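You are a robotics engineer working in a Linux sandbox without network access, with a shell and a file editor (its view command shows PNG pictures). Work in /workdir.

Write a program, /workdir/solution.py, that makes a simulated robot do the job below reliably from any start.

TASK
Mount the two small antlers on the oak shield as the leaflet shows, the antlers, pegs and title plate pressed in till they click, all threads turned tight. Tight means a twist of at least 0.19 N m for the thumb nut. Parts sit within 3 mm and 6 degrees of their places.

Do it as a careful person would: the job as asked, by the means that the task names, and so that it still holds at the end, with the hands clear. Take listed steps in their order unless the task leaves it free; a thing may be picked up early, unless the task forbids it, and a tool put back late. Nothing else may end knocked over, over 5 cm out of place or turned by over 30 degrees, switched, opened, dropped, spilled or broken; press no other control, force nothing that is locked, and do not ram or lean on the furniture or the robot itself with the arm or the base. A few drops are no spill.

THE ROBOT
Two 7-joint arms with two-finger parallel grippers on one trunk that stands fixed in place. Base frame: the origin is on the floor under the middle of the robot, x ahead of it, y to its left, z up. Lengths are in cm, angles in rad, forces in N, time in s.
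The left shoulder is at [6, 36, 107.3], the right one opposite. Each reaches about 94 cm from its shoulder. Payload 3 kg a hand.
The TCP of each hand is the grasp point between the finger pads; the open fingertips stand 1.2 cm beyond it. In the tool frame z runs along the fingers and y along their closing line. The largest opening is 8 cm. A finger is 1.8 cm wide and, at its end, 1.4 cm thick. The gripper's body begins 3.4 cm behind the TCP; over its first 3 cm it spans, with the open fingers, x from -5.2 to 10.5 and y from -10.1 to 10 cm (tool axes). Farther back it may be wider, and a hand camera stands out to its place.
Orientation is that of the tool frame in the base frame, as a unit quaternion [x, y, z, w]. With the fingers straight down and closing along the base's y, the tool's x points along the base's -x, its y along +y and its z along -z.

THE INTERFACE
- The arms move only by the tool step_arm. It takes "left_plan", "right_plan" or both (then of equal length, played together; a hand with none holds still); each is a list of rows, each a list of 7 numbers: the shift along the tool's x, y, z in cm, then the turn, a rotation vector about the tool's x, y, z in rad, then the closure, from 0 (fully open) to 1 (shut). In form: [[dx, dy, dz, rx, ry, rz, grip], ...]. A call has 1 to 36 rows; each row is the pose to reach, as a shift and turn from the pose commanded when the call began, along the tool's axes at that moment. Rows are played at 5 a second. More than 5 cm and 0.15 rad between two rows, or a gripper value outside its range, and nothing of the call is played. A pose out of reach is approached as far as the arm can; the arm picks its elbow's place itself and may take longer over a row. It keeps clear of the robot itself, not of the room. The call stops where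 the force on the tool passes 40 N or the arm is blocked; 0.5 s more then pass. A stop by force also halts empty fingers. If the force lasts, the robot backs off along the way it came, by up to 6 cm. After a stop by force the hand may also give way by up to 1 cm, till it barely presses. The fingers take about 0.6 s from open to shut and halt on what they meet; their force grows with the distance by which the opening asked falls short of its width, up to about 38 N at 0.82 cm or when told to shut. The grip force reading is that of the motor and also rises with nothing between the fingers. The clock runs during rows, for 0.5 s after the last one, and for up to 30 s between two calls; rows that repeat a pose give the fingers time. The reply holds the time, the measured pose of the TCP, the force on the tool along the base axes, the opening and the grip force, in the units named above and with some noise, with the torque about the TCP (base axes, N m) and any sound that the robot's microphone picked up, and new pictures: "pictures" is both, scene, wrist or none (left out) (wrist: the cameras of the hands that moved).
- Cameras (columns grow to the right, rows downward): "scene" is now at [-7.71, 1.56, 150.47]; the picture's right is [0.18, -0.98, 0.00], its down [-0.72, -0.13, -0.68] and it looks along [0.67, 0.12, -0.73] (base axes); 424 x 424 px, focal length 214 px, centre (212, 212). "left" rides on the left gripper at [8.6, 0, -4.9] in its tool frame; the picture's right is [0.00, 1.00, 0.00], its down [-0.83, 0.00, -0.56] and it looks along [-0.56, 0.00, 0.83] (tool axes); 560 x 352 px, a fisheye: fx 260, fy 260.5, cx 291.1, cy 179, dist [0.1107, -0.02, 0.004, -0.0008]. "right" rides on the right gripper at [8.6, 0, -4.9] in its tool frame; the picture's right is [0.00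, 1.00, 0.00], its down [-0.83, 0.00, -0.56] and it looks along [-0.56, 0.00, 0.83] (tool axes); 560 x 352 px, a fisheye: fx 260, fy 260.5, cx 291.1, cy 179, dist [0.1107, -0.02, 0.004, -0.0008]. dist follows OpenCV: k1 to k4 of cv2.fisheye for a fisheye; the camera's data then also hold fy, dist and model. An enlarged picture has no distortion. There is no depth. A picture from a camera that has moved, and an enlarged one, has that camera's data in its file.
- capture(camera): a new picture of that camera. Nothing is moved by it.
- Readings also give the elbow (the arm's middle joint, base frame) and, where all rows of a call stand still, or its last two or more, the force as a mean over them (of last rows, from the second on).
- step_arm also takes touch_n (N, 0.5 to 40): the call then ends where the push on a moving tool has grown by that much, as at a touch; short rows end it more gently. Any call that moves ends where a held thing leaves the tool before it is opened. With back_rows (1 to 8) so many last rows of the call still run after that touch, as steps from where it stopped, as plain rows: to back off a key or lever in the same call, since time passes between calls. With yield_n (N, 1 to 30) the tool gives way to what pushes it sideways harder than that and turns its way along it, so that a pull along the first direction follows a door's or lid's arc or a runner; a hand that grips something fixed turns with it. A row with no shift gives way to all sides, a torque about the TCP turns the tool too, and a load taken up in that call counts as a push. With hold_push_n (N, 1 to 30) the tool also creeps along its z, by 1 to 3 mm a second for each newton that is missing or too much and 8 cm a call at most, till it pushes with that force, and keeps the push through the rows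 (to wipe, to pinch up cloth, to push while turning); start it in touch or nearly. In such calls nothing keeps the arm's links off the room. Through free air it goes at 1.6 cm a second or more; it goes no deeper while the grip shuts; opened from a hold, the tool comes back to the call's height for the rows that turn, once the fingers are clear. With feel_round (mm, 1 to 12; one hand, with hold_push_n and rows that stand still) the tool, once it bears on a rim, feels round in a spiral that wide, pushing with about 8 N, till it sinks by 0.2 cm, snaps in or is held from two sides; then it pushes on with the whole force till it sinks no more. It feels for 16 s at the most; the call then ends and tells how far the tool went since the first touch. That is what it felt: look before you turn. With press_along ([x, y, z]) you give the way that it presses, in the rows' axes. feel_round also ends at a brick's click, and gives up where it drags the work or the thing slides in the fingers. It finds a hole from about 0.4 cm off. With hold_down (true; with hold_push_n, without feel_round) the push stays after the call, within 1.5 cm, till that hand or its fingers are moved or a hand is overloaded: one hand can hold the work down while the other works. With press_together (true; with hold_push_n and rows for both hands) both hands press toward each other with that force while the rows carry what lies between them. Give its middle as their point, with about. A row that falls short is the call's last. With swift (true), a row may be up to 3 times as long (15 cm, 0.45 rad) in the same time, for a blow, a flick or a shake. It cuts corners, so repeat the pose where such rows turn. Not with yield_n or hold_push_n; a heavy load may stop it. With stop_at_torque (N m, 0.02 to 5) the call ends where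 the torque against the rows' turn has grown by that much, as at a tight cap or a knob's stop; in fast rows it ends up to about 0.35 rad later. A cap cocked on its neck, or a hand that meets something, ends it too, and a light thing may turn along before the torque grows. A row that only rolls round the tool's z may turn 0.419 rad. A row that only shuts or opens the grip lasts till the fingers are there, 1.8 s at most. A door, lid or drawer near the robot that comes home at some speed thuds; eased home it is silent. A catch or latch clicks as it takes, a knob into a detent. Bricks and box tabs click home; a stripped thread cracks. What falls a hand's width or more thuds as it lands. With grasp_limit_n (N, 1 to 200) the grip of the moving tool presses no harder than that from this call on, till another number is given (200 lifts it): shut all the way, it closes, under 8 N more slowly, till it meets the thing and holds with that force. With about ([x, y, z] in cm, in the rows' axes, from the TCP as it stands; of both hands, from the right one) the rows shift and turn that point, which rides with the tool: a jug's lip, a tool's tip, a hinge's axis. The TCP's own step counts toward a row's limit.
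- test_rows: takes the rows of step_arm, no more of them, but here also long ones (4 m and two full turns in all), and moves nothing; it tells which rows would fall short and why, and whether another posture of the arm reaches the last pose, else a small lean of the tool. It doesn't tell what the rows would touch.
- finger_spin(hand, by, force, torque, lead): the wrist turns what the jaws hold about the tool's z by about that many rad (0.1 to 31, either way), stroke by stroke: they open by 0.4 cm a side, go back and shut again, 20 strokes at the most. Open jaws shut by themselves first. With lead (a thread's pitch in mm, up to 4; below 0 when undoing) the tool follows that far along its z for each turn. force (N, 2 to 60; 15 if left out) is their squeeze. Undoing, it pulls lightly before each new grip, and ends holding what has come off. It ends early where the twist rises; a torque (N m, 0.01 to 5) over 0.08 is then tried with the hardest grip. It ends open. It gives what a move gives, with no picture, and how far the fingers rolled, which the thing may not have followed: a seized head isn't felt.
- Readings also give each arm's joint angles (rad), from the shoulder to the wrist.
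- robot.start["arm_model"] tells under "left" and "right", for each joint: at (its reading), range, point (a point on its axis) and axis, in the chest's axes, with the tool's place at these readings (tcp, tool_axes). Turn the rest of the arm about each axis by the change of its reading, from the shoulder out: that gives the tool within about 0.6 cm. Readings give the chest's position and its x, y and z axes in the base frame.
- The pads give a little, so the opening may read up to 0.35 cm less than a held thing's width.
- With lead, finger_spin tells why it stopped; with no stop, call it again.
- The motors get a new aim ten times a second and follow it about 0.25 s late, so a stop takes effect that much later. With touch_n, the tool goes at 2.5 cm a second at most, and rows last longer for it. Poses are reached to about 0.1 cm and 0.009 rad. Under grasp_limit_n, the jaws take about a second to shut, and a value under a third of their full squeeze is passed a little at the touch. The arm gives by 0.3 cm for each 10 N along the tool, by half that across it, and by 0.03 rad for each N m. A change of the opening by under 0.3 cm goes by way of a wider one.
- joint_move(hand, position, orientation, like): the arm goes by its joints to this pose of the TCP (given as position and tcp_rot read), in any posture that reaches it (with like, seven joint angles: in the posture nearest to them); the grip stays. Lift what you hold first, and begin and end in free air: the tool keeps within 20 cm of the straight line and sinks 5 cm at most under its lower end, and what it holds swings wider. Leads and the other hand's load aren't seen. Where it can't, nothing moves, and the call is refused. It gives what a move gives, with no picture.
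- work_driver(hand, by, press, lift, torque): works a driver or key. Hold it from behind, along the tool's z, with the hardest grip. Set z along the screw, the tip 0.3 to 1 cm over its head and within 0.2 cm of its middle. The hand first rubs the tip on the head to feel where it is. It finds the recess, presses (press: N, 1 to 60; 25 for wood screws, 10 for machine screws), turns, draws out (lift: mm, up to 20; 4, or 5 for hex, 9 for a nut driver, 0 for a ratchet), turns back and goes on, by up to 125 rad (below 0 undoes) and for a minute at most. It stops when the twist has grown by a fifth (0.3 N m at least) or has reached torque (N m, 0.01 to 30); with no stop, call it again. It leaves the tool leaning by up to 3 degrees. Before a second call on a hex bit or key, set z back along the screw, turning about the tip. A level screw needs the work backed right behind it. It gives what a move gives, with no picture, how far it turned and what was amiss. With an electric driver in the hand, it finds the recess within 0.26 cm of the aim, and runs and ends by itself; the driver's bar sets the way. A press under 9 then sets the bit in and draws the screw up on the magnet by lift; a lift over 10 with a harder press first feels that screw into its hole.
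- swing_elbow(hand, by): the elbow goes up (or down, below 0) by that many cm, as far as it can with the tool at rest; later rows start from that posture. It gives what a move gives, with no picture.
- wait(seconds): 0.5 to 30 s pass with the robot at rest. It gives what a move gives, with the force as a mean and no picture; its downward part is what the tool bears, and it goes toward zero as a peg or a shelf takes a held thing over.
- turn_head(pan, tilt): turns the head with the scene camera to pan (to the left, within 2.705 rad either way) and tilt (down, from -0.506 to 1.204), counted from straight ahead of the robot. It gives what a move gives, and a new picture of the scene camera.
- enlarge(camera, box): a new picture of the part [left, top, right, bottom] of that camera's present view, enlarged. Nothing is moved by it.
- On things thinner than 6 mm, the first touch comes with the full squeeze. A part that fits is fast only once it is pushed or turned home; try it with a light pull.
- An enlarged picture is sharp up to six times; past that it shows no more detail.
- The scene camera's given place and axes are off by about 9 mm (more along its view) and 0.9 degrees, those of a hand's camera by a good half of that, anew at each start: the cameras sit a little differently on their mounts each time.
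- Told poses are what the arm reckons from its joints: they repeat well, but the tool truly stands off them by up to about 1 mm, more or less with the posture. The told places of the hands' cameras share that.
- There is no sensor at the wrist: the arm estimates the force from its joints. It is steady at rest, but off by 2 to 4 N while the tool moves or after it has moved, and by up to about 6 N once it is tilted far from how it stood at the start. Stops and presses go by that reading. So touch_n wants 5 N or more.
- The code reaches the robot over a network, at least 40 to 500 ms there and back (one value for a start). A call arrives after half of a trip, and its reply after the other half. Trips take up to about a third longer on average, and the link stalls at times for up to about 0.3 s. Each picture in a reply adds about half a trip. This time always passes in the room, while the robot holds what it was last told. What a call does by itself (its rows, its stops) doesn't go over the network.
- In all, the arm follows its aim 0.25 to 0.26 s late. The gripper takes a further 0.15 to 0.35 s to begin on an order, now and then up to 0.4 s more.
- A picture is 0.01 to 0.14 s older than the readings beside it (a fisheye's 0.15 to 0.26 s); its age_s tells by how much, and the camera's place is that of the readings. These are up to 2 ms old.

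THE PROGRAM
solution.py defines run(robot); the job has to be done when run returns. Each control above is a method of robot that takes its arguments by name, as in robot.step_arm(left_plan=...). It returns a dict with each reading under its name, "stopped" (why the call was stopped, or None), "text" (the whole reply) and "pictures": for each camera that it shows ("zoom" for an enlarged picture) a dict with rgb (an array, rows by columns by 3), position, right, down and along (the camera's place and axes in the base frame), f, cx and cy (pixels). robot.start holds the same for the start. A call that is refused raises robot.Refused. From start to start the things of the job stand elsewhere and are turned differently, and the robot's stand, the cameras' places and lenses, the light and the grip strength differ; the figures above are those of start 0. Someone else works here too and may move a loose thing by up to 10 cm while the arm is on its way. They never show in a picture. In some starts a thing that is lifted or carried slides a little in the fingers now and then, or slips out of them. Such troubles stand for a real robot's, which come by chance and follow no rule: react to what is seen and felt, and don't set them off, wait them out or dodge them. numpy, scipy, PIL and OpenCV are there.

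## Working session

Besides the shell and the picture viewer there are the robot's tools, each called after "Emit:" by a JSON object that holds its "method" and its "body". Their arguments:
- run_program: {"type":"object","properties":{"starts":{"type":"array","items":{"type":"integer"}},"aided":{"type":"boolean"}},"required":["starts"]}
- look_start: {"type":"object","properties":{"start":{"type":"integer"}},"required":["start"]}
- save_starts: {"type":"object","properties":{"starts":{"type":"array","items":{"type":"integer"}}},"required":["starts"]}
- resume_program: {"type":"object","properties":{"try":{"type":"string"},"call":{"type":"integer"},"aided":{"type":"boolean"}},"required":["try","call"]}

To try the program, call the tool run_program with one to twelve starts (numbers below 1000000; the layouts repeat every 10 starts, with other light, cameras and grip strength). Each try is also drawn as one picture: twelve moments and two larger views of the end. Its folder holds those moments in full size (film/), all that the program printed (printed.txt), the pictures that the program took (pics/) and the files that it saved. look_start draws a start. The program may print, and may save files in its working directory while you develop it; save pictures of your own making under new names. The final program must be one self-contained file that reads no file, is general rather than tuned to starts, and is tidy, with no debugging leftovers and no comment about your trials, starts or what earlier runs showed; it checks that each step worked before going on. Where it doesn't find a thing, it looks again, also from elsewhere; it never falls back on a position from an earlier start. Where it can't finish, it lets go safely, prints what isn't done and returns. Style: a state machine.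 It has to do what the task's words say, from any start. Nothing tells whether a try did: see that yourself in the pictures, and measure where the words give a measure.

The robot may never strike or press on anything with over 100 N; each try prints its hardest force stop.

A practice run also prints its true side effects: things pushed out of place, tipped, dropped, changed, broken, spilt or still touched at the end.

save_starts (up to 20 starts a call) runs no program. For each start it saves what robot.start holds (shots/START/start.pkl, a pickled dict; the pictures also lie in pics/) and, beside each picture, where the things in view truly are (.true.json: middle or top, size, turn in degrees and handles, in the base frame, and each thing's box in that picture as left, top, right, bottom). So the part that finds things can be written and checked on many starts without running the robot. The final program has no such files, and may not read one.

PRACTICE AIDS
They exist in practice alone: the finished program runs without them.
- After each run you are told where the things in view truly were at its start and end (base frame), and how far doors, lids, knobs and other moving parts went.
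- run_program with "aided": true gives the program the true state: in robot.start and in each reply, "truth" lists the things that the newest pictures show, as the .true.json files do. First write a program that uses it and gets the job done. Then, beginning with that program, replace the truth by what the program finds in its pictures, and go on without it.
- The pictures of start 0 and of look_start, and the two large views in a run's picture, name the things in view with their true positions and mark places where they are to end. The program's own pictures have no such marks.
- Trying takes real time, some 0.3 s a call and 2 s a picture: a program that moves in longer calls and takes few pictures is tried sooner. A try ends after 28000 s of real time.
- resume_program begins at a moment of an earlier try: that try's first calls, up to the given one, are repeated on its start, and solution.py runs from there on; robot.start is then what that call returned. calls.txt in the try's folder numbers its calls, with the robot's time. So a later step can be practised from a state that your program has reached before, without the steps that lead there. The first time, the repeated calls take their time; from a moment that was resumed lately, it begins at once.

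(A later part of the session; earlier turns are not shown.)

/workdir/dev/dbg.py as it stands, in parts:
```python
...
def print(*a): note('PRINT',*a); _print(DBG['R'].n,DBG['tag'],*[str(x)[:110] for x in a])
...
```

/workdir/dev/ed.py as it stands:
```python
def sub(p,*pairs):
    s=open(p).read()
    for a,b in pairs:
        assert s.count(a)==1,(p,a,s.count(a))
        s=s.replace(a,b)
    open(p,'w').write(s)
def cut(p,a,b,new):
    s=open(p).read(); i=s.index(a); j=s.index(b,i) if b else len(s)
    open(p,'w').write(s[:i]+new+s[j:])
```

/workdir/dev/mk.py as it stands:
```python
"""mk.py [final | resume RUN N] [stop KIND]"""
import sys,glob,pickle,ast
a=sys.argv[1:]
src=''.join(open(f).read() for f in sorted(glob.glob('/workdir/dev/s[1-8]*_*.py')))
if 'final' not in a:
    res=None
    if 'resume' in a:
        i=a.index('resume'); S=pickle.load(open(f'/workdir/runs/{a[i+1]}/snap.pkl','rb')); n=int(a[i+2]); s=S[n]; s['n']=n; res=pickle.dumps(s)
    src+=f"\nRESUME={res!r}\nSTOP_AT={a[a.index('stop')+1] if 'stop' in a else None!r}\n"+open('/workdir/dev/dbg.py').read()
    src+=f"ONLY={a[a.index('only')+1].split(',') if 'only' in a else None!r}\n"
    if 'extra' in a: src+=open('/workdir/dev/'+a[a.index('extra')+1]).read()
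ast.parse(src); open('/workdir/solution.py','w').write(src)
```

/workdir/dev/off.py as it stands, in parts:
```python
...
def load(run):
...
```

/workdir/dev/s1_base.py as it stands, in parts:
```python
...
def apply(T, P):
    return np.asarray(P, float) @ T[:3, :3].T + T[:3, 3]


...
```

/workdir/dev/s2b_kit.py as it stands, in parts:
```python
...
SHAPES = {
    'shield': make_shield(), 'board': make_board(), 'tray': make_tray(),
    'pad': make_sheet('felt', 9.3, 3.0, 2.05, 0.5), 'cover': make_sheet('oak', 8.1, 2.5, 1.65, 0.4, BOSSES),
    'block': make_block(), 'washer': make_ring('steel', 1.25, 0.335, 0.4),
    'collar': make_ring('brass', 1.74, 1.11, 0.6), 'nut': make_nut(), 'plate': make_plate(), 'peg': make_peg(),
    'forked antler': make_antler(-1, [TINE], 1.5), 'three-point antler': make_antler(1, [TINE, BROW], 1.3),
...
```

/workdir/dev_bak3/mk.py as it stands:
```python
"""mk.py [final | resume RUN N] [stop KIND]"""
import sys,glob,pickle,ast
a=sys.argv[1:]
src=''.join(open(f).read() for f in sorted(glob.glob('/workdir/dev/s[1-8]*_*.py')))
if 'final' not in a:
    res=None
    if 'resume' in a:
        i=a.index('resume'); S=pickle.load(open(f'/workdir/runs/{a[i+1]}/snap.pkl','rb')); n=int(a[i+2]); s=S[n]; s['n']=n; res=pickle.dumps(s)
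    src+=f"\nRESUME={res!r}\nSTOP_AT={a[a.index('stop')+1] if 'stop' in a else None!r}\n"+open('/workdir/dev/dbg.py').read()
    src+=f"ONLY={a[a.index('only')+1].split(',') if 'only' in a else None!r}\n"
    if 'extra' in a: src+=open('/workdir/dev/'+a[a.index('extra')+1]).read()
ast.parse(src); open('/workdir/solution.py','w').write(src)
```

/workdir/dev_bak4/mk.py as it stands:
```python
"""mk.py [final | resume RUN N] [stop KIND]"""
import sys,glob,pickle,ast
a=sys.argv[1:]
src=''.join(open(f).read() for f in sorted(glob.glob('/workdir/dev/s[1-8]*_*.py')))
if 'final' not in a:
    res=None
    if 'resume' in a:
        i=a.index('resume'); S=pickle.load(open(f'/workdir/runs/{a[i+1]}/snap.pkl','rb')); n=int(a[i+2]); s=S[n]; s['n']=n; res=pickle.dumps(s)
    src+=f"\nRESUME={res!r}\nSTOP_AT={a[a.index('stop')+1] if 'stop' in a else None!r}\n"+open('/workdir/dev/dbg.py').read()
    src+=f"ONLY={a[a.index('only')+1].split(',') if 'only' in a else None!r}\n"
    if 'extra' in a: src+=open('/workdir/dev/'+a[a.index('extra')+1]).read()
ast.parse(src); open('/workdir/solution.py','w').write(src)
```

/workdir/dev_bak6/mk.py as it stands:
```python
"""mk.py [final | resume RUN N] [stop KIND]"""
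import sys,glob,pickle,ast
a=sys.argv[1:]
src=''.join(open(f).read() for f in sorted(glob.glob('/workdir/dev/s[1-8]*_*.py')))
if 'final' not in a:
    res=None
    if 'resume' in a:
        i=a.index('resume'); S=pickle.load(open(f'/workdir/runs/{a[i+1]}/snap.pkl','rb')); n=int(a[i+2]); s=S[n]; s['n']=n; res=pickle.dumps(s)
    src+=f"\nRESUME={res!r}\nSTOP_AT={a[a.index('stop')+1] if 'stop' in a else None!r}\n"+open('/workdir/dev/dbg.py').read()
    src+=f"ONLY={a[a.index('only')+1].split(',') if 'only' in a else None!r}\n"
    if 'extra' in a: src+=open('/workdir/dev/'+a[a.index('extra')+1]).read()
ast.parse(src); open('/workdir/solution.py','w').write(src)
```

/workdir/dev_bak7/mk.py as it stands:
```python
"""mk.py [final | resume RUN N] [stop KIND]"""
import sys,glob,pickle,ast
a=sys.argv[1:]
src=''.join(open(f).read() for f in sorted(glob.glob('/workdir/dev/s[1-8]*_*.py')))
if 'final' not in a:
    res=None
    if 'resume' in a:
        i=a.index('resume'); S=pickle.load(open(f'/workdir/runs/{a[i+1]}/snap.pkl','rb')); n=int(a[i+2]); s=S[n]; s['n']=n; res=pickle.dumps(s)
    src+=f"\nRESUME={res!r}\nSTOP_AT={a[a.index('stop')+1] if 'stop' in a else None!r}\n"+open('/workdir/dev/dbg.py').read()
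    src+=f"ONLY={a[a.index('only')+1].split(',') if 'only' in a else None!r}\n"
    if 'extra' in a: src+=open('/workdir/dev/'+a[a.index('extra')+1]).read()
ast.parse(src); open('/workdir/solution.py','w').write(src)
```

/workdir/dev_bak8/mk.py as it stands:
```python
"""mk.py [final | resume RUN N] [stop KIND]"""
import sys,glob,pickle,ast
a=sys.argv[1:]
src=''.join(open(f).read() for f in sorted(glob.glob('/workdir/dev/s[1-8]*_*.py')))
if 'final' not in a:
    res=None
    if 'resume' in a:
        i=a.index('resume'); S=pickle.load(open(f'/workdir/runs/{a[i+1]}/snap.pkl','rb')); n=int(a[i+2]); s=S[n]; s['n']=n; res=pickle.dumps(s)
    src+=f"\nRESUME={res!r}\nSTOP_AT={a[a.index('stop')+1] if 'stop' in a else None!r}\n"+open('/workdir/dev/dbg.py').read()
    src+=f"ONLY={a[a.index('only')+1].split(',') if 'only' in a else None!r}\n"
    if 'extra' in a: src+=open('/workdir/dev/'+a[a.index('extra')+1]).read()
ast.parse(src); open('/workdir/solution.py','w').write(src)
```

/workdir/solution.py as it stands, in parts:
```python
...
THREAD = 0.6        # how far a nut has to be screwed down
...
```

```bash
cd /workdir; ls runs/052_start83 runs/052_start83/pics | head -20; grep -n "finger_spin" runs/052_start83/calls.txt | cut -c1-260 | head -70
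```

```text
runs/052_start83:
calls.txt
film
film.png
pics
printed.txt
solution.py

runs/052_start83/pics:
000_left.json
000_left.png
000_right.json
000_right.png
000_scene.json
000_scene.png
003_left.json
003_left.png
006_left.json
006_left.png
008_left.json
184:184 380.1 s finger_spin
189:189 441.1 s finger_spin
194:194 499.9 s finger_spin
197:197 512.8 s finger_spin
203:203 537.1 s finger_spin
206:206 549.0 s finger_spin
212:212 570.2 s finger_spin
215:215 581.1 s finger_spin
242:242 675.0 s finger_spin
245:245 686.9 s finger_spin
251:251 723.5 s finger_spin
254:254 735.1 s finger_spin
262:262 758.0 s finger_spin
267:267 771.0 s finger_spin
273:273 791.9 s finger_spin
276:276 803.2 s finger_spin
303:303 878.1 s finger_spin
306:306 889.4 s finger_spin
313:313 973.2 s finger_spin
316:316 993.2 s finger_spin
322:322 1014.4 s finger_spin
325:325 1032.2 s finger_spin
331:331 1053.2 s finger_spin
334:334 1072.3 s finger_spin
361:361 1168.6 s finger_spin
364:364 1187.3 s finger_spin
388:388 1275.7 s finger_spin
392:392 1335.9 s finger_spin
397:397 1410.9 s finger_spin
400:400 1422.5 s finger_spin
406:406 1444.7 s finger_spin
409:409 1456.2 s finger_spin
417:417 1480.2 s finger_spin
420:420 1491.0 s finger_spin
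447:447 1569.7 s finger_spin
450:450 1582.1 s finger_spin
```

View /workdir/runs/052_start83/film.png

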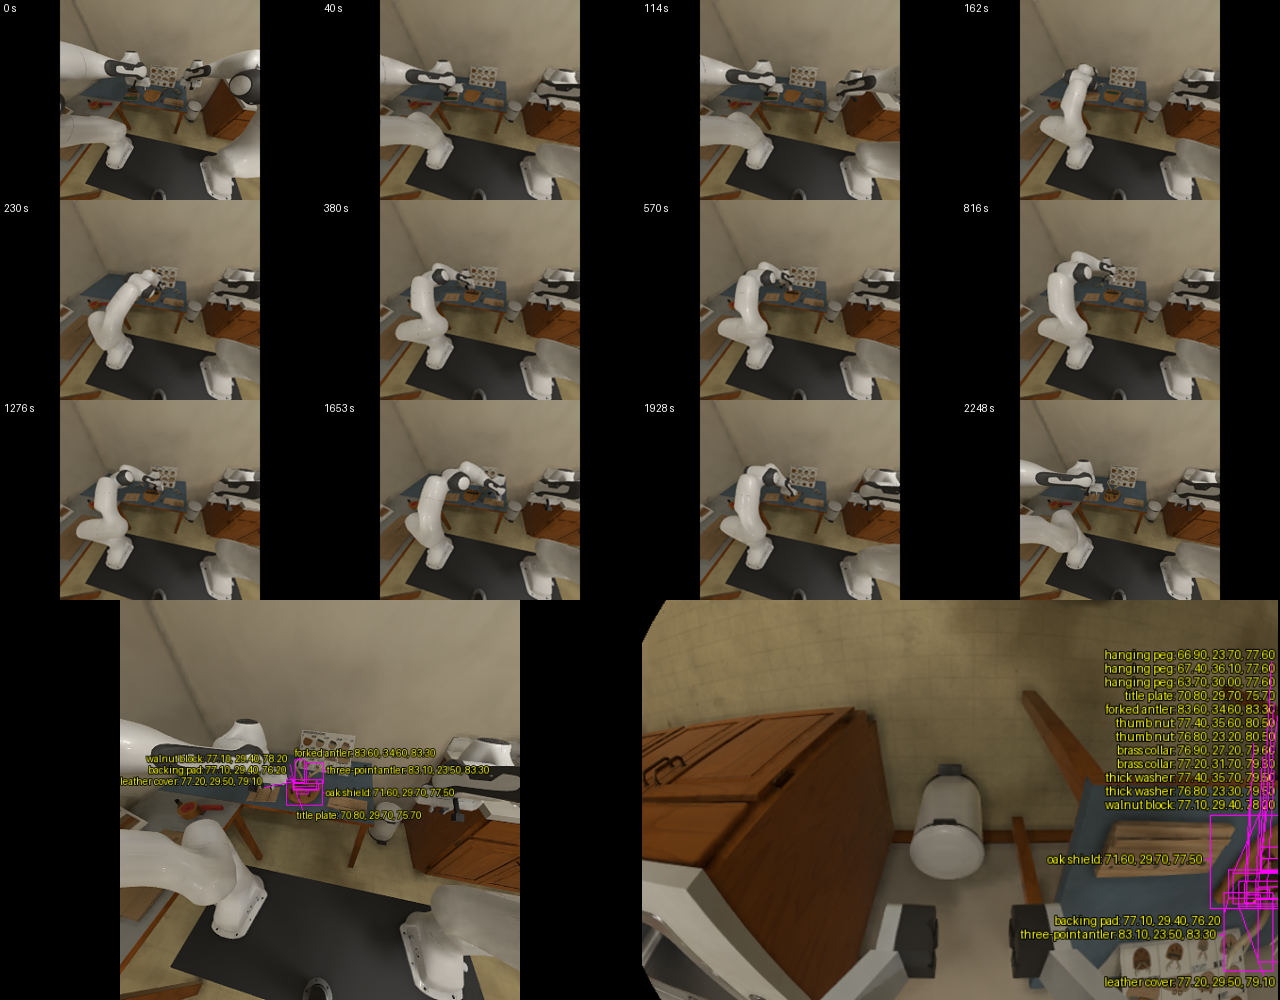

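```bash
cd /workdir; python3 dev/mk.py stop collar; sed -n 194,243p runs/052_start83/calls.txt | awk '{printf "%s:%s ", $1, $4}'
```

```text
194:finger_spin 195:capture 196:step_arm 197:finger_spin 198:step_arm 199:capture 200:step_arm 201:capture 202:step_arm 203:finger_spin 204:capture 205:step_arm 206:finger_spin 207:step_arm 208:capture 209:step_arm 210:capture 211:step_arm 212:finger_spin 213:capture 214:step_arm 215:finger_spin 216:step_arm 217:capture 218:step_arm 219:step_arm 220:step_arm 221:step_arm 222:step_arm 223:step_arm 224:capture 225:step_arm 226:capture 227:step_arm 228:capture 229:step_arm 230:step_arm 231:capture 232:step_arm 233:capture 234:step_arm 235:step_arm 236:capture 237:capture 238:step_arm 239:step_arm 240:capture 241:step_arm 242:finger_spin 243:capture 
```

Emit:
{"method": "run_program", "body": {"starts": [83], "aided": true}}

```text
start 83: the program ran to its end; ended at 780 s after 248 calls; force stops 0; side effects: none; picture: runs/053_start83/film.png
truly, at the start (base frame, cm): oak shield middle [71.6, 29.3, 77.5], turned -92.0 degrees; backing pad middle [60.1, 55.2, 75.8], turned -81.0 degrees; walnut block middle [78.2, 61.0, 75.7], turned 86.0 degrees; leather cover middle [69.0, 56.6, 75.8], turned -81.0 degrees; thick washer middle [63.2, 7.9, 76.5], turned 177.0 degrees; thick washer middle [63.0, 2.1, 76.5], turned 177.0 degrees; brass collar middle [62.7, -4.6, 76.6], turned 177.0 degrees; brass collar middle [62.3, -11.3, 76.6], turned 177.0 degrees; thumb nut middle [75.9, -5.6, 74.8], turned -81.0 degrees; thumb nut middle [56.0, -7.3, 74.8], turned 151.0 degrees; forked antler middle [91.3, 53.3, 74.9], turned -172.0 degrees; three-point antler middle [87.3, -5.3, 74.8], turned -8.0 degrees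; title plate middle [90.2, 13.7, 74.8], turned -47.0 degrees; hanging peg middle [62.9, 13.7, 76.9], turned -108.0 degrees; hanging peg middle [55.4, 23.3, 76.9], turned 119.0 degrees; hanging peg middle [76.4, 13.9, 76.9], turned 106.0 degrees
truly, at the end (base frame, cm): oak shield middle [71.7, 29.3, 77.5], turned -91.0 degrees; backing pad middle [77.2, 29.0, 76.2], turned -92.0 degrees; walnut block middle [77.2, 29.2, 78.2], turned -91.0 degrees; leather cover middle [77.2, 29.2, 79.1], turned -91.0 degrees; thick washer middle [77.1, 23.0, 79.5], turned -172.0 degrees; thick washer middle [77.4, 35.4, 79.5], turned -155.0 degrees; brass collar middle [62.7, -4.6, 76.6], turned 177.0 degrees; brass collar middle [62.3, -11.3, 76.6], turned 177.0 degrees; thumb nut middle [77.1, 22.9, 80.5], turned -112.0 degrees; thumb nut middle [77.4, 35.3, 80.5], turned 105.0 degrees; forked antler middle [91.3, 53.3, 74.9], turned -172.0 degrees; three-point antler middle [87.3, -5.3, 74.8], turned -8.0 degrees; title plate middle [90.2, 13.7, 74.8], turned -47.0 degrees; hanging peg middle [62.9, 13.7, 76.9], turned -108.0 degrees; hanging peg middle [55.4, 23.3, 76.9], turned 119.0 degrees; hanging peg middle [76.4, 13.9, 76.9], turned 106.0 degrees
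192 nut.insert insert: stopped in row 9 (left hand): the held thing left the tool; the commanded pose is now the measured one
real 1061 pics 84
```

```bash
cd /workdir; grep -n "cams" runs/053_start83/trace.txt | cut -c1-300; awk '/== nut.check/{f=1} /== nut.choose/{f=0} f' runs/053_start83/trace.txt | cut -c1-230; echo; for r in runs/04[78]_*; do echo $r; awk '/== nut.screw/{f=1} /== nut.choose/{f=0} f' $r/trace.txt | grep "fit nut" | cut -c1-130; done
```

```text
76:  41    cams [(array([ 0.27,  0.44, -0.22]), array([ 0.46, -0.02, -0.17]), np.float64(0.09)), (array([-0.03,  0.24,  0.56]), array([0.27, 0.02, 0.16]), np.float64(-0.04))] unknown []
 163 == nut.check tries 0 t 307.3
 164       fit shield m0.96 s0.69 d [0.03 0.   0.01] [ 0.  -0.1 -0.1] err [ 0.01 -0.05  0.01] tilt 0.1/0
 164       fit nut m0.97 s1.00 d [ 0.   -0.02  0.08] [0.5 0.1 0. ] err [ 0.03 -0.04  0.08] tilt 0.5/0
 164       fit nut m0.97 s1.00 d [-0.01 -0.01 -0.25] [ 0.3 -0.   0. ] err [ 0.02 -0.03  0.1 ] tilt 0.3/0
 164 == nut.screw tries 0 t None
 166       fit shield m0.88 s0.65 d [ 0.01 -0.01  0.02] [ 0.  -0.1  0.1] err [ 0.02 -0.06  0.02] tilt 0.1/0
 167     l {'touch_n': 8} [77.36 35.34 81.65] w 3.64 F [-2.7  0.9 -0.6] Tz 0.1 
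 168     l {'by': 15.0, 'force': 20, 'torque': 0.25, 'lead': 1.0} [77.28 35.27 81.48] w 3.75 F [-0.9  2.2 -0.4] Tz 0.09 fingers rolled: 14.992 | strokes: 6
 169       fit shield m0.76 s0.63 d [-0.03 -0.02  0.  ] [-0.2 -0.2 -0.4] err [-0.   -0.07  0.  ] tilt 0.2/0
 170     l {'touch_n': 8} [77.35 35.2  81.62] w 3.58 F [ 0.1  1.5 -0.4] Tz -0.01 
 171     l {'touch_n': 8} [77.35 35.24 81.62] w 3.58 F [-0.7  2.  -0.1] Tz 0.05 
 172     l {'by': 15.0, 'force': 20, 'torque': 0.25, 'lead': 1.0} [77.31 35.24 81.47] w 3.74 F [-0.2  2.3 -0.8] Tz -0.01 fingers rolled: 14.992 | strokes: 6
 173       fit shield m0.73 s0.51 d [-0.04  0.02 -0.01] [-0.2 -0.1 -0.2] err [ 0.07 -0.06 -0.01] tilt 0.2/0
 174     l {'touch_n': 8} [77.37 35.24 81.55] w 3.64 F [-1.1  1.9  0.2] Tz -0.07 
 175     l {'touch_n': 8} [77.28 35.16 81.66] w 3.64 F [-0.8  1.  -0.2] Tz -0.07 
 176     l {'touch_n': 8} [77.38 35.26 81.54] w 3.64 F [-1.2  1.4  0.6] Tz -0.05 
 177     l {'touch_n': 8} [77.4  35.15 81.65] w 3.64 F [-1.8  1.2 -0.1] Tz 0.03 
 178     l {'by': 15.0, 'force': 20, 'torque': 0.25, 'lead': 1.0} [77.26 35.28 81.54] w 3.76 F [-0.2  2.   0. ] Tz -0.05 fingers rolled: 7.994 | strokes: 5 | stopped: the twist at the wrist rose to the torque asked for
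 179       fit shield m0.79 s0.55 d [ 0.04 -0.04  0.  ] [ 0.1 -0.1  0.4] err [ 0.12 -0.11  0.  ] tilt 0.1/0
 180     l {'touch_n': 8} [77.35 35.22 81.62] w 3.61 F [-0.2 -0.1 -0.9] Tz -0.01 
 181     l {'by': 2.0, 'force': 60, 'torque': 0.5, 'lead': 1.0} [77.21 35.26 81.63] w 3.79 F [-0.8  3.1 -1. ] Tz -0.03 fingers rolled: 2.007 | strokes: 2
 183       fit shield m0.92 s0.73 d [0.01 0.04 0.  ] [-0.1 -0.1 -0.3] err [ 0.03 -0.07  0.  ] tilt 0.1/0
 183       fit nut m0.96 s1.00 d [-0.   -0.   -0.46] [ 0.3 -0.3  0. ] err [ 0.09 -0.09  0.14] tilt 0.4/0
 183       fit nut m0.96 s1.00 d [ 0.    0.   -0.79] [ 0.2 -0.2  0. ] err [ 0.1  -0.08  0.16] tilt 0.3/0
 183 == nut.done tries 0 t None
 228 == nut.check tries 1 t 584.4
 229       fit shield m0.81 s1.00 d [-0.02  0.04  0.  ] [ 0.  -0.  -0.2] err [-0.01  0.    0.  ] tilt 0.0/0
 229       fit nut m0.97 s1.00 d [-0.   -0.01  0.06] [0.4 0.1 0. ] err [-0.02 -0.01  0.06] tilt 0.4/0
 229       fit nut m0.97 s1.00 d [-0.01 -0.01 -0.28] [0.4 0.1 0. ] err [-0.03 -0.01  0.07] tilt 0.4/0
 229 == nut.screw tries 1 t None
 231       fit shield m0.88 s0.43 d [ 0.04 -0.05  0.03] [ 0.  -0.1  0.1] err [ 0.02 -0.05  0.03] tilt 0.1/0
 232     l {'touch_n': 8} [76.93 22.9  81.65] w 3.64 F [-0.7  2.6  0.1] Tz 0.02 
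 233     l {'by': 15.0, 'force': 20, 'torque': 0.25, 'lead': 1.0} [76.93 22.87 81.44] w 3.83 F [0.2 2.4 0.7] Tz 0.0 fingers rolled: 14.992 | strokes: 6
 234       fit shield m0.76 s0.85 d [ 0.08 -0.19  0.03] [ 0.1 -0.1  1.1] err [ 0.1  -0.23  0.03] tilt 0.1/0
 235     l {'touch_n': 8} [77.12 22.85 81.52] w 3.61 F [-1.   1.3  0.5] Tz 0.02 
 236     l {'touch_n': 8} [77.15 22.68 81.71] w 3.61 F [-0.8  2.2 -0.3] Tz -0.04 
 237     l {'touch_n': 8} [77.15 22.8  81.6 ] w 3.61 F [-0.9  1.9  0.2] Tz 0.04 
 238     l {'by': 15.0, 'force': 20, 'torque': 0.25, 'lead': 1.0} [76.91 22.83 81.5 ] w 3.83 F [-1.5  1.5  0. ] Tz -0.02 fingers rolled: 14.992 | strokes: 6
 239       fit shield m0.76 s0.85 d [ 0.06 -0.01  0.04] [ 0.1 -0.1  0.1] err [ 0.17 -0.14  0.04] tilt 0.1/0
 240     l {'touch_n': 8} [77.21 22.78 81.66] w 3.63 F [ 0.  -0.4 -0.2] Tz 0.02 
 241     l {'touch_n': 8} [77.23 22.76 81.58] w 3.63 F [-0.3  0.2 -0.2] Tz -0.04 
 242     l {'by': 15.0, 'force': 20, 'torque': 0.25, 'lead': 1.0} [77.06 22.81 81.42] w 3.85 F [-1.1  0.7 -0.2] Tz -0.15 fingers rolled: 9.599 | strokes: 7 | stopped: the twist at the wrist rose to the torque asked for
 243       fit shield m0.77 s0.60 d [0.03 0.01 0.01] [ 0.1  0.  -0.3] err [ 0.11 -0.22  0.01] tilt 0.1/0
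 244     l {'touch_n': 8} [77.23 22.8  81.55] w 3.55 F [-0.2  1.2  0.3] Tz -0.04 
 245     l {'touch_n': 8} [77.18 22.72 81.67] w 3.55 F [0.1 0.6 0.8] Tz 0.02 
 246     l {'by': 2.0, 'force': 60, 'torque': 0.5, 'lead': 1.0} [76.95 22.89 81.7 ] w 3.79 F [-1.2  2.3  0.5] Tz -0.03 fingers rolled: 2.007 | strokes: 2
 248       fit shield m0.90 s0.94 d [-0.01  0.07  0.  ] [-0.  -0.1  0.1] err [ 0.1  -0.15  0.  ] tilt 0.1/0
 248       fit nut m0.96 s1.00 d [-0.    0.   -0.45] [ 0.1 -0.1  0. ] err [ 0.1  -0.06  0.15] tilt 0.2/0
 248       fit nut m0.96 s1.00 d [ 0.01  0.   -0.77] [ 0.1 -0.1  0. ] err [ 0.11 -0.06  0.18] tilt 0.1/0
 248 == nut.done tries 1 t None

runs/047_start70
 216       fit nut m0.97 s1.00 d [-0.    0.01 -0.46] [-0.1 -0.2 -0. ] err [ 0.1  -0.05  0.14] tilt 0.3/0
 216       fit nut m0.97 s1.00 d [ 0.01  0.01 -0.78] [-0.1 -0.2 -0. ] err [ 0.11 -0.05  0.17] tilt 0.2/0
 254       fit nut m0.95 s1.00 d [-0.    0.01 -0.48] [ 0.1 -0.2  0. ] err [ 0.07 -0.06  0.12] tilt 0.2/0
 254       fit nut m0.95 s1.00 d [ 0.    0.01 -0.81] [ 0.1 -0.2  0. ] err [ 0.07 -0.05  0.14] tilt 0.2/0
runs/047_start71
 222       fit nut m0.96 s1.00 d [ 0.01 -0.01 -0.51] [ 0.3 -0.1  0. ] err [0.06 0.01 0.09] tilt 0.3/0
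 222       fit nut m0.96 s1.00 d [ 0.01 -0.01 -0.84] [ 0.2 -0.   0. ] err [0.07 0.01 0.11] tilt 0.2/0
 266       fit nut m0.98 s1.00 d [-0.   -0.01 -0.47] [ 0.3 -0.4  0. ] err [-0.    0.02  0.13] tilt 0.5/0
 266       fit nut m0.98 s1.00 d [ 0.01 -0.01 -0.8 ] [ 0.3 -0.3  0. ] err [0.01 0.02 0.15] tilt 0.4/0
runs/047_start72
 181       fit nut m0.96 s1.00 d [-0.    0.02 -0.5 ] [-0.5 -0.1  0. ] err [0.03 0.17 0.1 ] tilt 0.5/0
 181       fit nut m0.96 s1.00 d [ 0.01  0.02 -0.83] [-0.4 -0.1  0. ] err [0.04 0.17 0.12] tilt 0.4/0
 217       fit nut m0.97 s1.00 d [-0.    0.02 -0.5 ] [-0.5 -0.3  0. ] err [0.07 0.12 0.1 ] tilt 0.6/0
 217       fit nut m0.97 s1.00 d [ 0.01  0.02 -0.83] [-0.4 -0.2  0. ] err [0.08 0.13 0.12] tilt 0.4/0
runs/047_start73
 207       fit nut m0.95 s1.00 d [-0.01  0.01 -0.42] [-0.1 -0.2  0. ] err [0.03 0.08 0.18] tilt 0.3/0
 207       fit nut m0.95 s1.00 d [-0.    0.02 -0.75] [-0.1 -0.2  0. ] err [0.03 0.08 0.2 ] tilt 0.2/0
 249       fit nut m0.97 s1.00 d [-0.01  0.   -0.41] [ 0.  -0.2  0. ] err [0.02 0.09 0.19] tilt 0.2/0
 249       fit nut m0.97 s1.00 d [ 0.    0.   -0.74] [ 0.  -0.1  0. ] err [0.03 0.09 0.21] tilt 0.1/0
runs/047_start74
 186       fit nut m0.94 s1.00 d [-0.01 -0.   -0.49] [ 0.2 -0.3  0. ] err [0.06 0.02 0.11] tilt 0.4/0
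 186       fit nut m0.95 s1.00 d [-0.01  0.01 -0.82] [ 0.2 -0.3  0. ] err [0.06 0.03 0.13] tilt 0.3/0
 223       fit nut m0.96 s1.00 d [-0.   -0.   -0.49] [0.2 0.  0. ] err [ 0.04 -0.08  0.11] tilt 0.2/0
 223       fit nut m0.96 s1.00 d [-0.    0.   -0.82] [0.2 0.  0. ] err [ 0.04 -0.07  0.13] tilt 0.2/0
runs/048_start75
 184       fit nut m0.95 s1.00 d [-0.   -0.   -0.48] [ 0.1 -0.3  0. ] err [0.05 0.06 0.12] tilt 0.3/0
 184       fit nut m0.95 s1.00 d [ 0.    0.   -0.82] [ 0.1 -0.2  0. ] err [0.06 0.06 0.13] tilt 0.3/0
 218       fit nut m0.98 s1.00 d [-0.   -0.01 -0.48] [ 0.3 -0.3  0. ] err [0.12 0.05 0.12] tilt 0.4/0
 218       fit nut m0.97 s1.00 d [ 0.   -0.01 -0.81] [ 0.3 -0.3  0. ] err [0.13 0.05 0.14] tilt 0.4/0
runs/048_start76
 203       fit nut m0.95 s1.00 d [ 0.01  0.01 -0.53] [0.3 0.2 0. ] err [ 0.03 -0.05  0.07] tilt 0.3/0
 203       fit nut m0.95 s1.00 d [ 0.01  0.01 -0.87] [0.2 0.2 0. ] err [ 0.02 -0.04  0.08] tilt 0.3/0
 239       fit nut m0.97 s1.00 d [-0.01 -0.   -0.56] [ 0.5  0.1 -0. ] err [ 0.12 -0.02  0.04] tilt 0.5/0
 239       fit nut m0.98 s1.00 d [-0.01  0.   -0.89] [ 0.4  0.1 -0. ] err [ 0.11 -0.01  0.06] tilt 0.4/0
runs/048_start77
 174       fit nut m0.96 s1.00 d [ 0.01  0.02 -0.51] [-0.2  0.3  0. ] err [ 0.01 -0.06  0.09] tilt 0.3/0
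 174       fit nut m0.96 s1.00 d [ 0.01  0.02 -0.84] [-0.2  0.2  0. ] err [ 0.   -0.05  0.11] tilt 0.3/0
 213       fit nut m0.97 s1.00 d [-0.    0.   -0.44] [ 0.  -0.2  0. ] err [-0.03 -0.06  0.16] tilt 0.2/0
 213       fit nut m0.97 s1.00 d [ 0.01  0.   -0.77] [ 0.  -0.2  0. ] err [-0.02 -0.06  0.18] tilt 0.2/0
runs/048_start78
 251       fit nut m0.96 s1.00 d [-0.    0.01 -0.51] [-0.1 -0.2  0. ] err [-0.02  0.06  0.09] tilt 0.2/0
 251       fit nut m0.96 s1.00 d [ 0.01  0.01 -0.84] [-0.  -0.1  0. ] err [-0.01  0.07  0.11] tilt 0.1/0
 290       fit nut m0.98 s1.00 d [-0.    0.01 -0.45] [-0.1 -0.3  0. ] err [0.06 0.05 0.15] tilt 0.3/0
 290       fit nut m0.97 s1.00 d [ 0.    0.01 -0.78] [-0.1 -0.2  0. ] err [0.07 0.05 0.17] tilt 0.2/0
runs/048_start79
 179       fit nut m0.96 s1.00 d [-0.    0.01 -0.5 ] [-0.3 -0.2 -0. ] err [-0.03 -0.08  0.1 ] tilt 0.4/0
 179       fit nut m0.96 s1.00 d [ 0.    0.01 -0.83] [-0.3 -0.2 -0. ] err [-0.02 -0.08  0.12] tilt 0.3/0
 236       fit nut m0.95 s1.00 d [-0.01  0.02 -0.42] [-0.3 -0.2  0. ] err [0.03 0.02 0.18] tilt 0.4/0
 236       fit nut m0.95 s1.00 d [ 0.    0.02 -0.76] [-0.2 -0.2 -0. ] err [0.04 0.02 0.19] tilt 0.3/0
```

```bash
cd /workdir/dev; cat > t44.py <<'E'
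from lg import *
import collections
D=collections.defaultdict(list); M=collections.defaultdict(list)
for d in sorted(glob.glob('/workdir/runs/04[78]*/log.pkl'))+glob.glob('/workdir/runs/053*/log.pkl'):
    log=pickle.load(open(d,'rb'))
    for e in log:
        st=e['tag'].split('.')[-1]
        for f in e['fits']:
            pass
        if st in('check','screw'):
            fs=[f for f in e['fits'] if f[0]!='shield']
            if len(fs)==2:
                best=fs[1] if fs[1][3]>fs[0][3]+0.06 else fs[0]; b=SHAPES[best[0]].body
                D[st,best[0]].append(round(float((apply(best[2],b)-apply(fs[0][1],b))[:,2].max()),2)); M[st,best[0]].append(round(float(best[3]),2))
        sh=[f for f in e['fits'] if f[0]=='shield']
        if sh and st in('insert','check','screw'): M[st,'shield '+e['tag'][:3]].append(round(float(max(f[3] for f in sh)),2))
for k in D: print(k,'proud',sorted(D[k])[-6:],'median',np.median(D[k]),'match',sorted(M[k])[:4])
for k in M:
    if 'shield' in k[1]: print(k,sorted(M[k])[:5],np.median(M[k]))
E
python3 t44.py; cd ..; grep -n "" runs/052_start80/calls.txt | tail -75 | awk '{printf "%s:%s ", $2, $4}'
```

```text
('check', 'pad') proud [0.03, 0.03, 0.03, 0.05, 0.06, 0.1] median 0.03 match [1.0, 1.0, 1.0, 1.0]
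('check', 'block') proud [0.04, 0.08, 0.09, 0.09, 0.1, 0.11] median 0.04 match [0.91, 0.91, 0.94, 0.95]
('check', 'cover') proud [0.03, 0.03, 0.04, 0.06, 0.47, 0.5] median 0.01 match [0.83, 0.88, 0.89, 0.91]
('check', 'washer') proud [0.1, 0.11, 0.13, 0.15, 0.19, 0.2] median 0.055 match [1.0, 1.0, 1.0, 1.0]
('check', 'nut') proud [0.09, 0.09, 0.09, 0.09, 0.1, 0.29] median 0.065 match [0.91, 0.92, 0.94, 0.94]
('screw', 'nut') proud [-0.44, -0.44, -0.44, -0.42, -0.41, -0.41] median -0.475 match [0.94, 0.95, 0.95, 0.95]
('check', 'collar') proud [0.04, 0.04, 0.04, 0.04, 0.05, 0.19] median 0.015 match [1.0, 1.0, 1.0, 1.0]
('check', 'plate') proud [0.01, 0.02, 0.04, 0.09, 0.14, 0.15] median -0.035 match [0.97, 0.97, 0.99, 0.99]
('check', 'peg') proud [0.17, 0.18, 0.18, 0.2, 0.23, 0.54] median 0.06 match [0.7, 0.74, 0.75, 0.76]
('check', 'forked antler') proud [-0.05, -0.04, -0.02, 0.02, 0.04, 0.04] median -0.045 match [0.76, 0.88, 0.88, 0.89]
('check', 'three-point antler') proud [0.03, 0.03, 0.05, 0.09, 0.09, 0.1] median -0.01 match [0.68, 0.69, 0.71, 0.78]
('insert', 'shield pad') [0.84, 0.85, 0.86, 0.86, 0.86] 0.93
('check', 'shield pad') [0.93, 0.95, 0.96, 0.96, 0.97] 0.97
('insert', 'shield blo') [0.84, 0.85, 0.87, 0.88, 0.88] 0.95
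('check', 'shield blo') [0.97, 0.99, 0.99, 0.99, 0.99] 0.99
('insert', 'shield cov') [0.89, 0.89, 0.9, 0.91, 0.92] 0.95
('check', 'shield cov') [0.97, 0.97, 0.98, 0.98, 0.98] 0.99
('insert', 'shield was') [0.7, 0.71, 0.72, 0.73, 0.75] 0.855
('check', 'shield was') [0.87, 0.92, 0.93, 0.93, 0.93] 0.96
('insert', 'shield nut') [0.72, 0.73, 0.74, 0.76, 0.77] 0.895
('check', 'shield nut') [0.81, 0.88, 0.89, 0.9, 0.9] 0.945
('screw', 'shield nut') [0.64, 0.65, 0.66, 0.67, 0.69] 0.805
('insert', 'shield col') [0.62, 0.64, 0.68, 0.69, 0.7] 0.82
('check', 'shield col') [0.85, 0.89, 0.89, 0.92, 0.94] 0.94
('insert', 'shield pla') [0.59, 0.63, 0.68, 0.69, 0.7] 0.74
('check', 'shield pla') [0.79, 0.79, 0.8, 0.8, 0.8] 0.865
('insert', 'shield peg') [0.51, 0.59, 0.66, 0.66, 0.7] 0.785
('check', 'shield peg') [0.7, 0.74, 0.74, 0.77, 0.78] 0.825
('insert', 'shield for') [0.7, 0.73, 0.73, 0.74, 0.74] 0.83
('check', 'shield for') [0.74, 0.74, 0.75, 0.76, 0.8] 0.805
('insert', 'shield thr') [0.66, 0.67, 0.68, 0.69, 0.7] 0.775
('check', 'shield thr') [0.65, 0.68, 0.69, 0.74, 0.74] 0.755
1238.2:capture 1241.9:step_arm 1243.1:step_arm 1244.6:step_arm 1246.4:step_arm 1248.2:step_arm 1252.8:step_arm 1254.7:step_arm 1254.9:capture 1258.4:step_arm 1258.7:capture 1264.3:step_arm 1264.6:capture 1268.0:step_arm 1269.2:step_arm 1271.0:step_arm 1272.8:step_arm 1274.3:step_arm 1278.9:step_arm 1280.2:step_arm 1280.5:capture 1283.8:step_arm 1284.1:capture 1287.3:step_arm 1288.5:step_arm 1290.4:step_arm 1290.7:capture 1295.9:step_arm 1298.2:step_arm 1300.6:step_arm 1302.9:step_arm 1305.3:step_arm 1305.6:capture 1309.8:swing_elbow 1314.6:step_arm 1319.2:step_arm 1320.9:step_arm 1322.1:step_arm 1322.4:capture 1325.4:step_arm 1326.5:step_arm 1328.3:step_arm 1330.0:step_arm 1331.5:step_arm 1333.2:step_arm 1334.5:step_arm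 1336.5:step_arm 1338.4:step_arm 1338.7:capture 1342.4:step_arm 1342.6:capture 1346.0:step_arm 1346.2:capture 1349.2:step_arm 1349.4:capture 1351.1:step_arm 1356.4:step_arm 1360.9:step_arm 1363.0:step_arm 1363.3:capture 1367.1:step_arm 1368.2:step_arm 1368.5:capture 1370.1:step_arm 1371.2:step_arm 1374.3:step_arm 1374.6:capture 1377.3:step_arm 1379.3:step_arm 1380.9:step_arm 1382.9:step_arm 1384.8:step_arm 1385.1:capture 1390.2:step_arm 1393.6:step_arm 
```

```bash
cd /workdir; grep -n "proud" dev/*.py | head -30; grep -n "def screw" -A70 dev/s7_job.py
```

```text
dev/e1.py:182:("if proud < 0.35 and (part.ending == 'rest' or presses == 2) or self.arm.clicked and proud < 0.6:","if proud < (0.35 if part.ending == 'rest' else 0.6 if self.arm.clicked else -np.inf):"),
dev/e2.py:121:            proud = self.misfit()
dev/e2.py:122:            if proud is not None and proud < 0.2 - THREAD:
dev/s7_job.py:503:        """Looks whether the part is in its seat, and presses on it with the fingertips if it stands proud."""
dev/s7_job.py:506:            proud = self.misfit()
dev/s7_job.py:507:            if proud is None:
dev/s7_job.py:509:            if part.ending == 'screw' and proud < 0.45:
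dev/s7_job.py:511:            if proud < (0.35 if part.ending == 'rest' else 0.6 if self.arm.clicked else -np.inf):
dev/s7_job.py:514:                self.press(proud, 10 if part.ending == 'rest' else 25 + 8 * presses)
dev/s7_job.py:517:    def press(self, proud, force):
dev/s7_job.py:527:        self.bench.travel(arm, shifted(options.hands[0, k], (proud + 1.0) * UP))
dev/s7_job.py:551:            proud = self.misfit()
dev/s7_job.py:552:            if proud is not None and proud < 0.2 - THREAD:
dev/t44.py:17:for k in D: print(k,'proud',sorted(D[k])[-6:],'median',np.median(D[k]),'match',sorted(M[k])[:4])
532:    def screw(self):
533-        """Spins the nut down with an upright hand, centred anew each time, and tightens it with the hardest grip."""
534-        bench, snug = self.bench, False
535-        arm = self.arm = bench.arms[0]
536-        for n in range(8):
537-            point = apply(self.seat, 1.4 * UP)
538-            hand = hand_pose(point, arm.bearing(point, -UP))
539-            arm.aim_jaws(3.6)
540-            if gap(arm.pose, hand)[0] > 1.5:
541-                self.thing.pose = self.seat
542-                bench.travel(arm, backed(hand, 3.0))
543-            if not self.see_shield(arm.look()):
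544-                continue
545-            self.creep(arm, frame(apply(self.seat, 1.4 * UP), hand[:3, :3]), 0.08)
546-            if not snug:
547-                snug = arm.spin(15.0, 20 if n < 3 else 60, SNUG)
548-                continue
549-            arm.spin(2.0, 60, TIGHT)
550-            arm.go(backed(arm.pose, 9.0))
551-            proud = self.misfit()
552-            if proud is not None and proud < 0.2 - THREAD:
553-                return self.done
554-            snug = False
555-        raise Trouble('the nut does not come tight')
556-
557-    def done(self):
558-        kind, seat = self.steps.pop(0)
559-        self.thing.seat = shifted(seat, -THREAD * UP) if kind == 'nut' else seat
560-        self.thing.known, self.bench.shunned = True, []
561-        self.bench.put(self.bench.shield, self.bench.shield.pose)
562-        self.thing, self.failed, self.tries, self.arm.clicked = None, None, 0, False
563-        return self.choose
564-
565-    # when things go wrong
566-
567-    def recover(self):
568-        """Tries again with what is still held, or lays it down; else backs off and counts the thing as missing."""
569-        bench, arm, thing = self.bench, self.arm, self.thing
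570-        if not self.surveyed:
571-            self.tries += 4
572-            return self.survey
573-        bench.shunned.append(arm.pose)
574-        mounting = self.failed in (self.insert, self.push_home)
575-        if mounting and (arm.clicked or not arm.load and self.astray(thing, self.seat) < 1.0):
576-            return self.release
577-        if arm.load:
578-            self.find_missing()
579-            if self.seen and not self.retried and self.failed != self.go_on:
580-                self.retried = True
581-                return self.go_on
582-            plan = plan_down([self.hold], bench.room(), bench.table, thing.kind, thing.pose)
583-            if plan:
584-                self.plan = plan
585-                return self.set_down
586-            self.lay_down()
587-        else:
588-            self.let_go(arm)
589-        if thing:
590-            thing.known = False
591-        return self.choose
592-
593-    def lay_down(self):
594-        """Lowers the held thing where it is till it touches, and lets go."""
595-        arm = self.arm
596-        arm.go(shifted(arm.pose, (TABLE - arm.pose[2, 3]) * UP), pace=0.5, touch_n=6)
597-        self.let_go(arm)
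598-
599-    def finish(self):
600-        left = [kind for kind, _ in self.steps]
601-        print('not mounted: ' + ', '.join(left) if left else 'all parts are mounted')
602-        if self.arm.load:
```

```bash
cd /workdir; grep -n "def spin" -A22 dev/s4_arm.py; grep -n "^SNUG\|^TIGHT\|^THREAD\|SNUG,\|THREAD =" dev/s*.py; grep -n -i "spin" -A1 runs/052*/*/calls.txt 2>/dev/null | head -20; ls; ls runs 2>/dev/null | tail -3
```

```text
160:    def spin(self, by, force, torque):
161-        """Screws in what is between the fingers, and tells whether the twist rose to that torque."""
162-        reply = self.read(self.robot.finger_spin(hand=self.side, by=by, force=force, torque=torque, lead=1.0))
163-        self.aim_jaws(self.width)
164-        return 'rose to the torque' in reply['text']
165-
166-    def look(self):
167-        load = [(self.load.shape, inv(self.grasp))] if self.load else []
168-        reply = self.read(self.robot.capture(camera=self.side))
169-        return View(reply['pictures'][self.side], self.camera, self.width, load)
dev/s2b_kit.py:7:THREAD = 0.6        # how far a nut has to be screwed down
dev/s7_job.py:5:SNUG = 0.25         # N m; a nut needs 0.19
dev/s7_job.py:6:TIGHT = 0.5         # N m; more than the hardest grip passes on, as the wrist reads twists only roughly
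dev
dev_bak1
dev_bak2
dev_bak3
dev_bak4
dev_bak5
dev_bak6
dev_bak7
dev_bak8
final_v1.py
pics
runs
shots
solution.py
start0
tab.py
052_start83
052_start84
053_start83
```

```bash
cd /workdir; ls runs/052_start80; grep -n "finger_spin" runs/052_start80/calls.txt | head; grep -n "finger_spin" runs/052_start83/calls.txt | head -20; sed -n 1,20p dev/s7_job.py; grep -n "def misfit" -A22 dev/s7_job.py
```

```text
calls.txt
film
film.png
pics
printed.txt
solution.py
193:193 459.7 s finger_spin
199:199 523.3 s finger_spin
203:203 581.7 s finger_spin
206:206 604.7 s finger_spin
234:234 709.6 s finger_spin
238:238 771.2 s finger_spin
244:244 849.6 s finger_spin
249:249 869.8 s finger_spin
252:252 881.4 s finger_spin
184:184 380.1 s finger_spin
189:189 441.1 s finger_spin
194:194 499.9 s finger_spin
197:197 512.8 s finger_spin
203:203 537.1 s finger_spin
206:206 549.0 s finger_spin
212:212 570.2 s finger_spin
215:215 581.1 s finger_spin
242:242 675.0 s finger_spin
245:245 686.9 s finger_spin
251:251 723.5 s finger_spin
254:254 735.1 s finger_spin
262:262 758.0 s finger_spin
267:267 771.0 s finger_spin
273:273 791.9 s finger_spin
276:276 803.2 s finger_spin
303:303 878.1 s finger_spin
306:306 889.4 s finger_spin
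313:313 973.2 s finger_spin
316:316 993.2 s finger_spin


# ---------------------------------------------------------------- the job

SNUG = 0.25         # N m; a nut needs 0.19
TIGHT = 0.5         # N m; more than the hardest grip passes on, as the wrist reads twists only roughly
DIP = 0.24          # rad; how far an antler leans while it feels for its socket
TRIES = 20          # plans for each part
SETBACKS = Trouble, IndexError, ValueError      # the last two arise where pictures show too little to reckon with

# How far a held thing is looked for along and about the tool's axes, and how far off it is expected to be
FLAT_HOLD = (0.2, 0.1, 0.1, 0.0, 0.04, 0.0), (0.3, 0.08, 0.1, 0.02, 0.1, 0.02)
FLAT_SLIP = (1.2, 0.0, 1.2, 0.0, 0.5, 0.0), (1.2, 0.3, 0.4, 0.08, 0.4, 0.08)
BENT_HOLD = (0.1, 0.1, 0.1, 0.04, 0.08, 0.04), (0.1, 0.08, 0.1, 0.04, 0.06, 0.04)
BENT_SLIP = (0.5, 0.0, 0.5, 0.12, 0.45, 0.12), (0.3, 0.1, 0.3, 0.1, 0.4, 0.1)
BENT_SWING = (0.3, 0.0, 0.3, 0.1, 0.1, 0.1), (0.3, 0.1, 0.3, 0.15, 0.2, 0.15)
SLIDES = list(product((0.0, -0.4, 0.4), (0.0, -0.4, 0.4), (0.0, -0.15, 0.15, -0.3, 0.3)))
SWINGS = list(product((0.0, 0.6), (-1.7, -1.4, -1.1, -0.8, -0.5, 0.5, 0.8, 1.1, 1.4, 1.7)))


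483:    def misfit(self):
484-        """How far over its seat the part is at its highest, or None if it is not on the way to it."""
485-        bench, thing, arm = self.bench, self.thing, self.arm
486-        near = [arm.look()] if gap(arm.pose, self.seat)[0] < 18 else []
487-        for view in chain(near, bench.circle_round(arm, self.seat[:3, 3], 20.0, (1.5, -1.5, 0.0))):
488-            if self.see_shield(view):
489-                seat = min(thing.shape.alike(self.seat), key=lambda T: gap(T, thing.pose)[1])
490-                fits = [bench.match(thing, shifted(seat, up * UP), [view], [0, 0, up, 0, tilt, 0],
491-                                    [0.06, 0.06, 0.5, 0.03, 0.05, 0.02], 0.1, shifted(seat, up * UP))
492-                        for up, tilt in ((0, 0), (self.part.entry / 2, 0.1))]
493-                best = fits[1] if fits[1].match > fits[0].match + 0.06 else fits[0]
494-                if best.match > 0.5:
495-                    thing.pose = best.pose
496-                    thing.read(view)
497-                    if thing.kind in READERS and gap(thing.pose, self.seat)[1] > 2:
498-                        return None
499-                    return (apply(best.pose, thing.shape.body) - apply(seat, thing.shape.body))[:, 2].max()
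500-        return None
501-
502-    def check(self):
503-        """Looks whether the part is in its seat, and presses on it with the fingertips if it stands proud."""
504-        part = self.part
505-        for presses in range(3):
```

```bash
cd /workdir; grep -n -i "spin" runs/053_start83/trace.txt 2>/dev/null| cut -c1-420 | head -20; grep -l "finger_spin\|spin" runs/04*/trace.txt runs/05*/trace.txt 2>/dev/null | tail -5
```

```text
(no output)
```

```bash
cd /workdir/dev; python3 - <<'E'
from ed import *
sub('s7_job.py',("proud is not None and proud < 0.2 - THREAD","proud is not None and proud < 0.32 - THREAD"))
E
cd /workdir; python3 dev/mk.py final; python3 dev/lint.py; awk 'length>120' solution.py; diff solution.py final_v1.py; wc solution.py; grep -h -i "spin" runs/0[34]*/trace.txt 2>/dev/null | cut -c1-330 | tail -14
```

```text
undefined set()
2477c2477
<             if proud is not None and proud < 0.32 - THREAD:
---
>             if proud is not None and proud < 0.2 - THREAD:
  2535  16194 127376 solution.py
```

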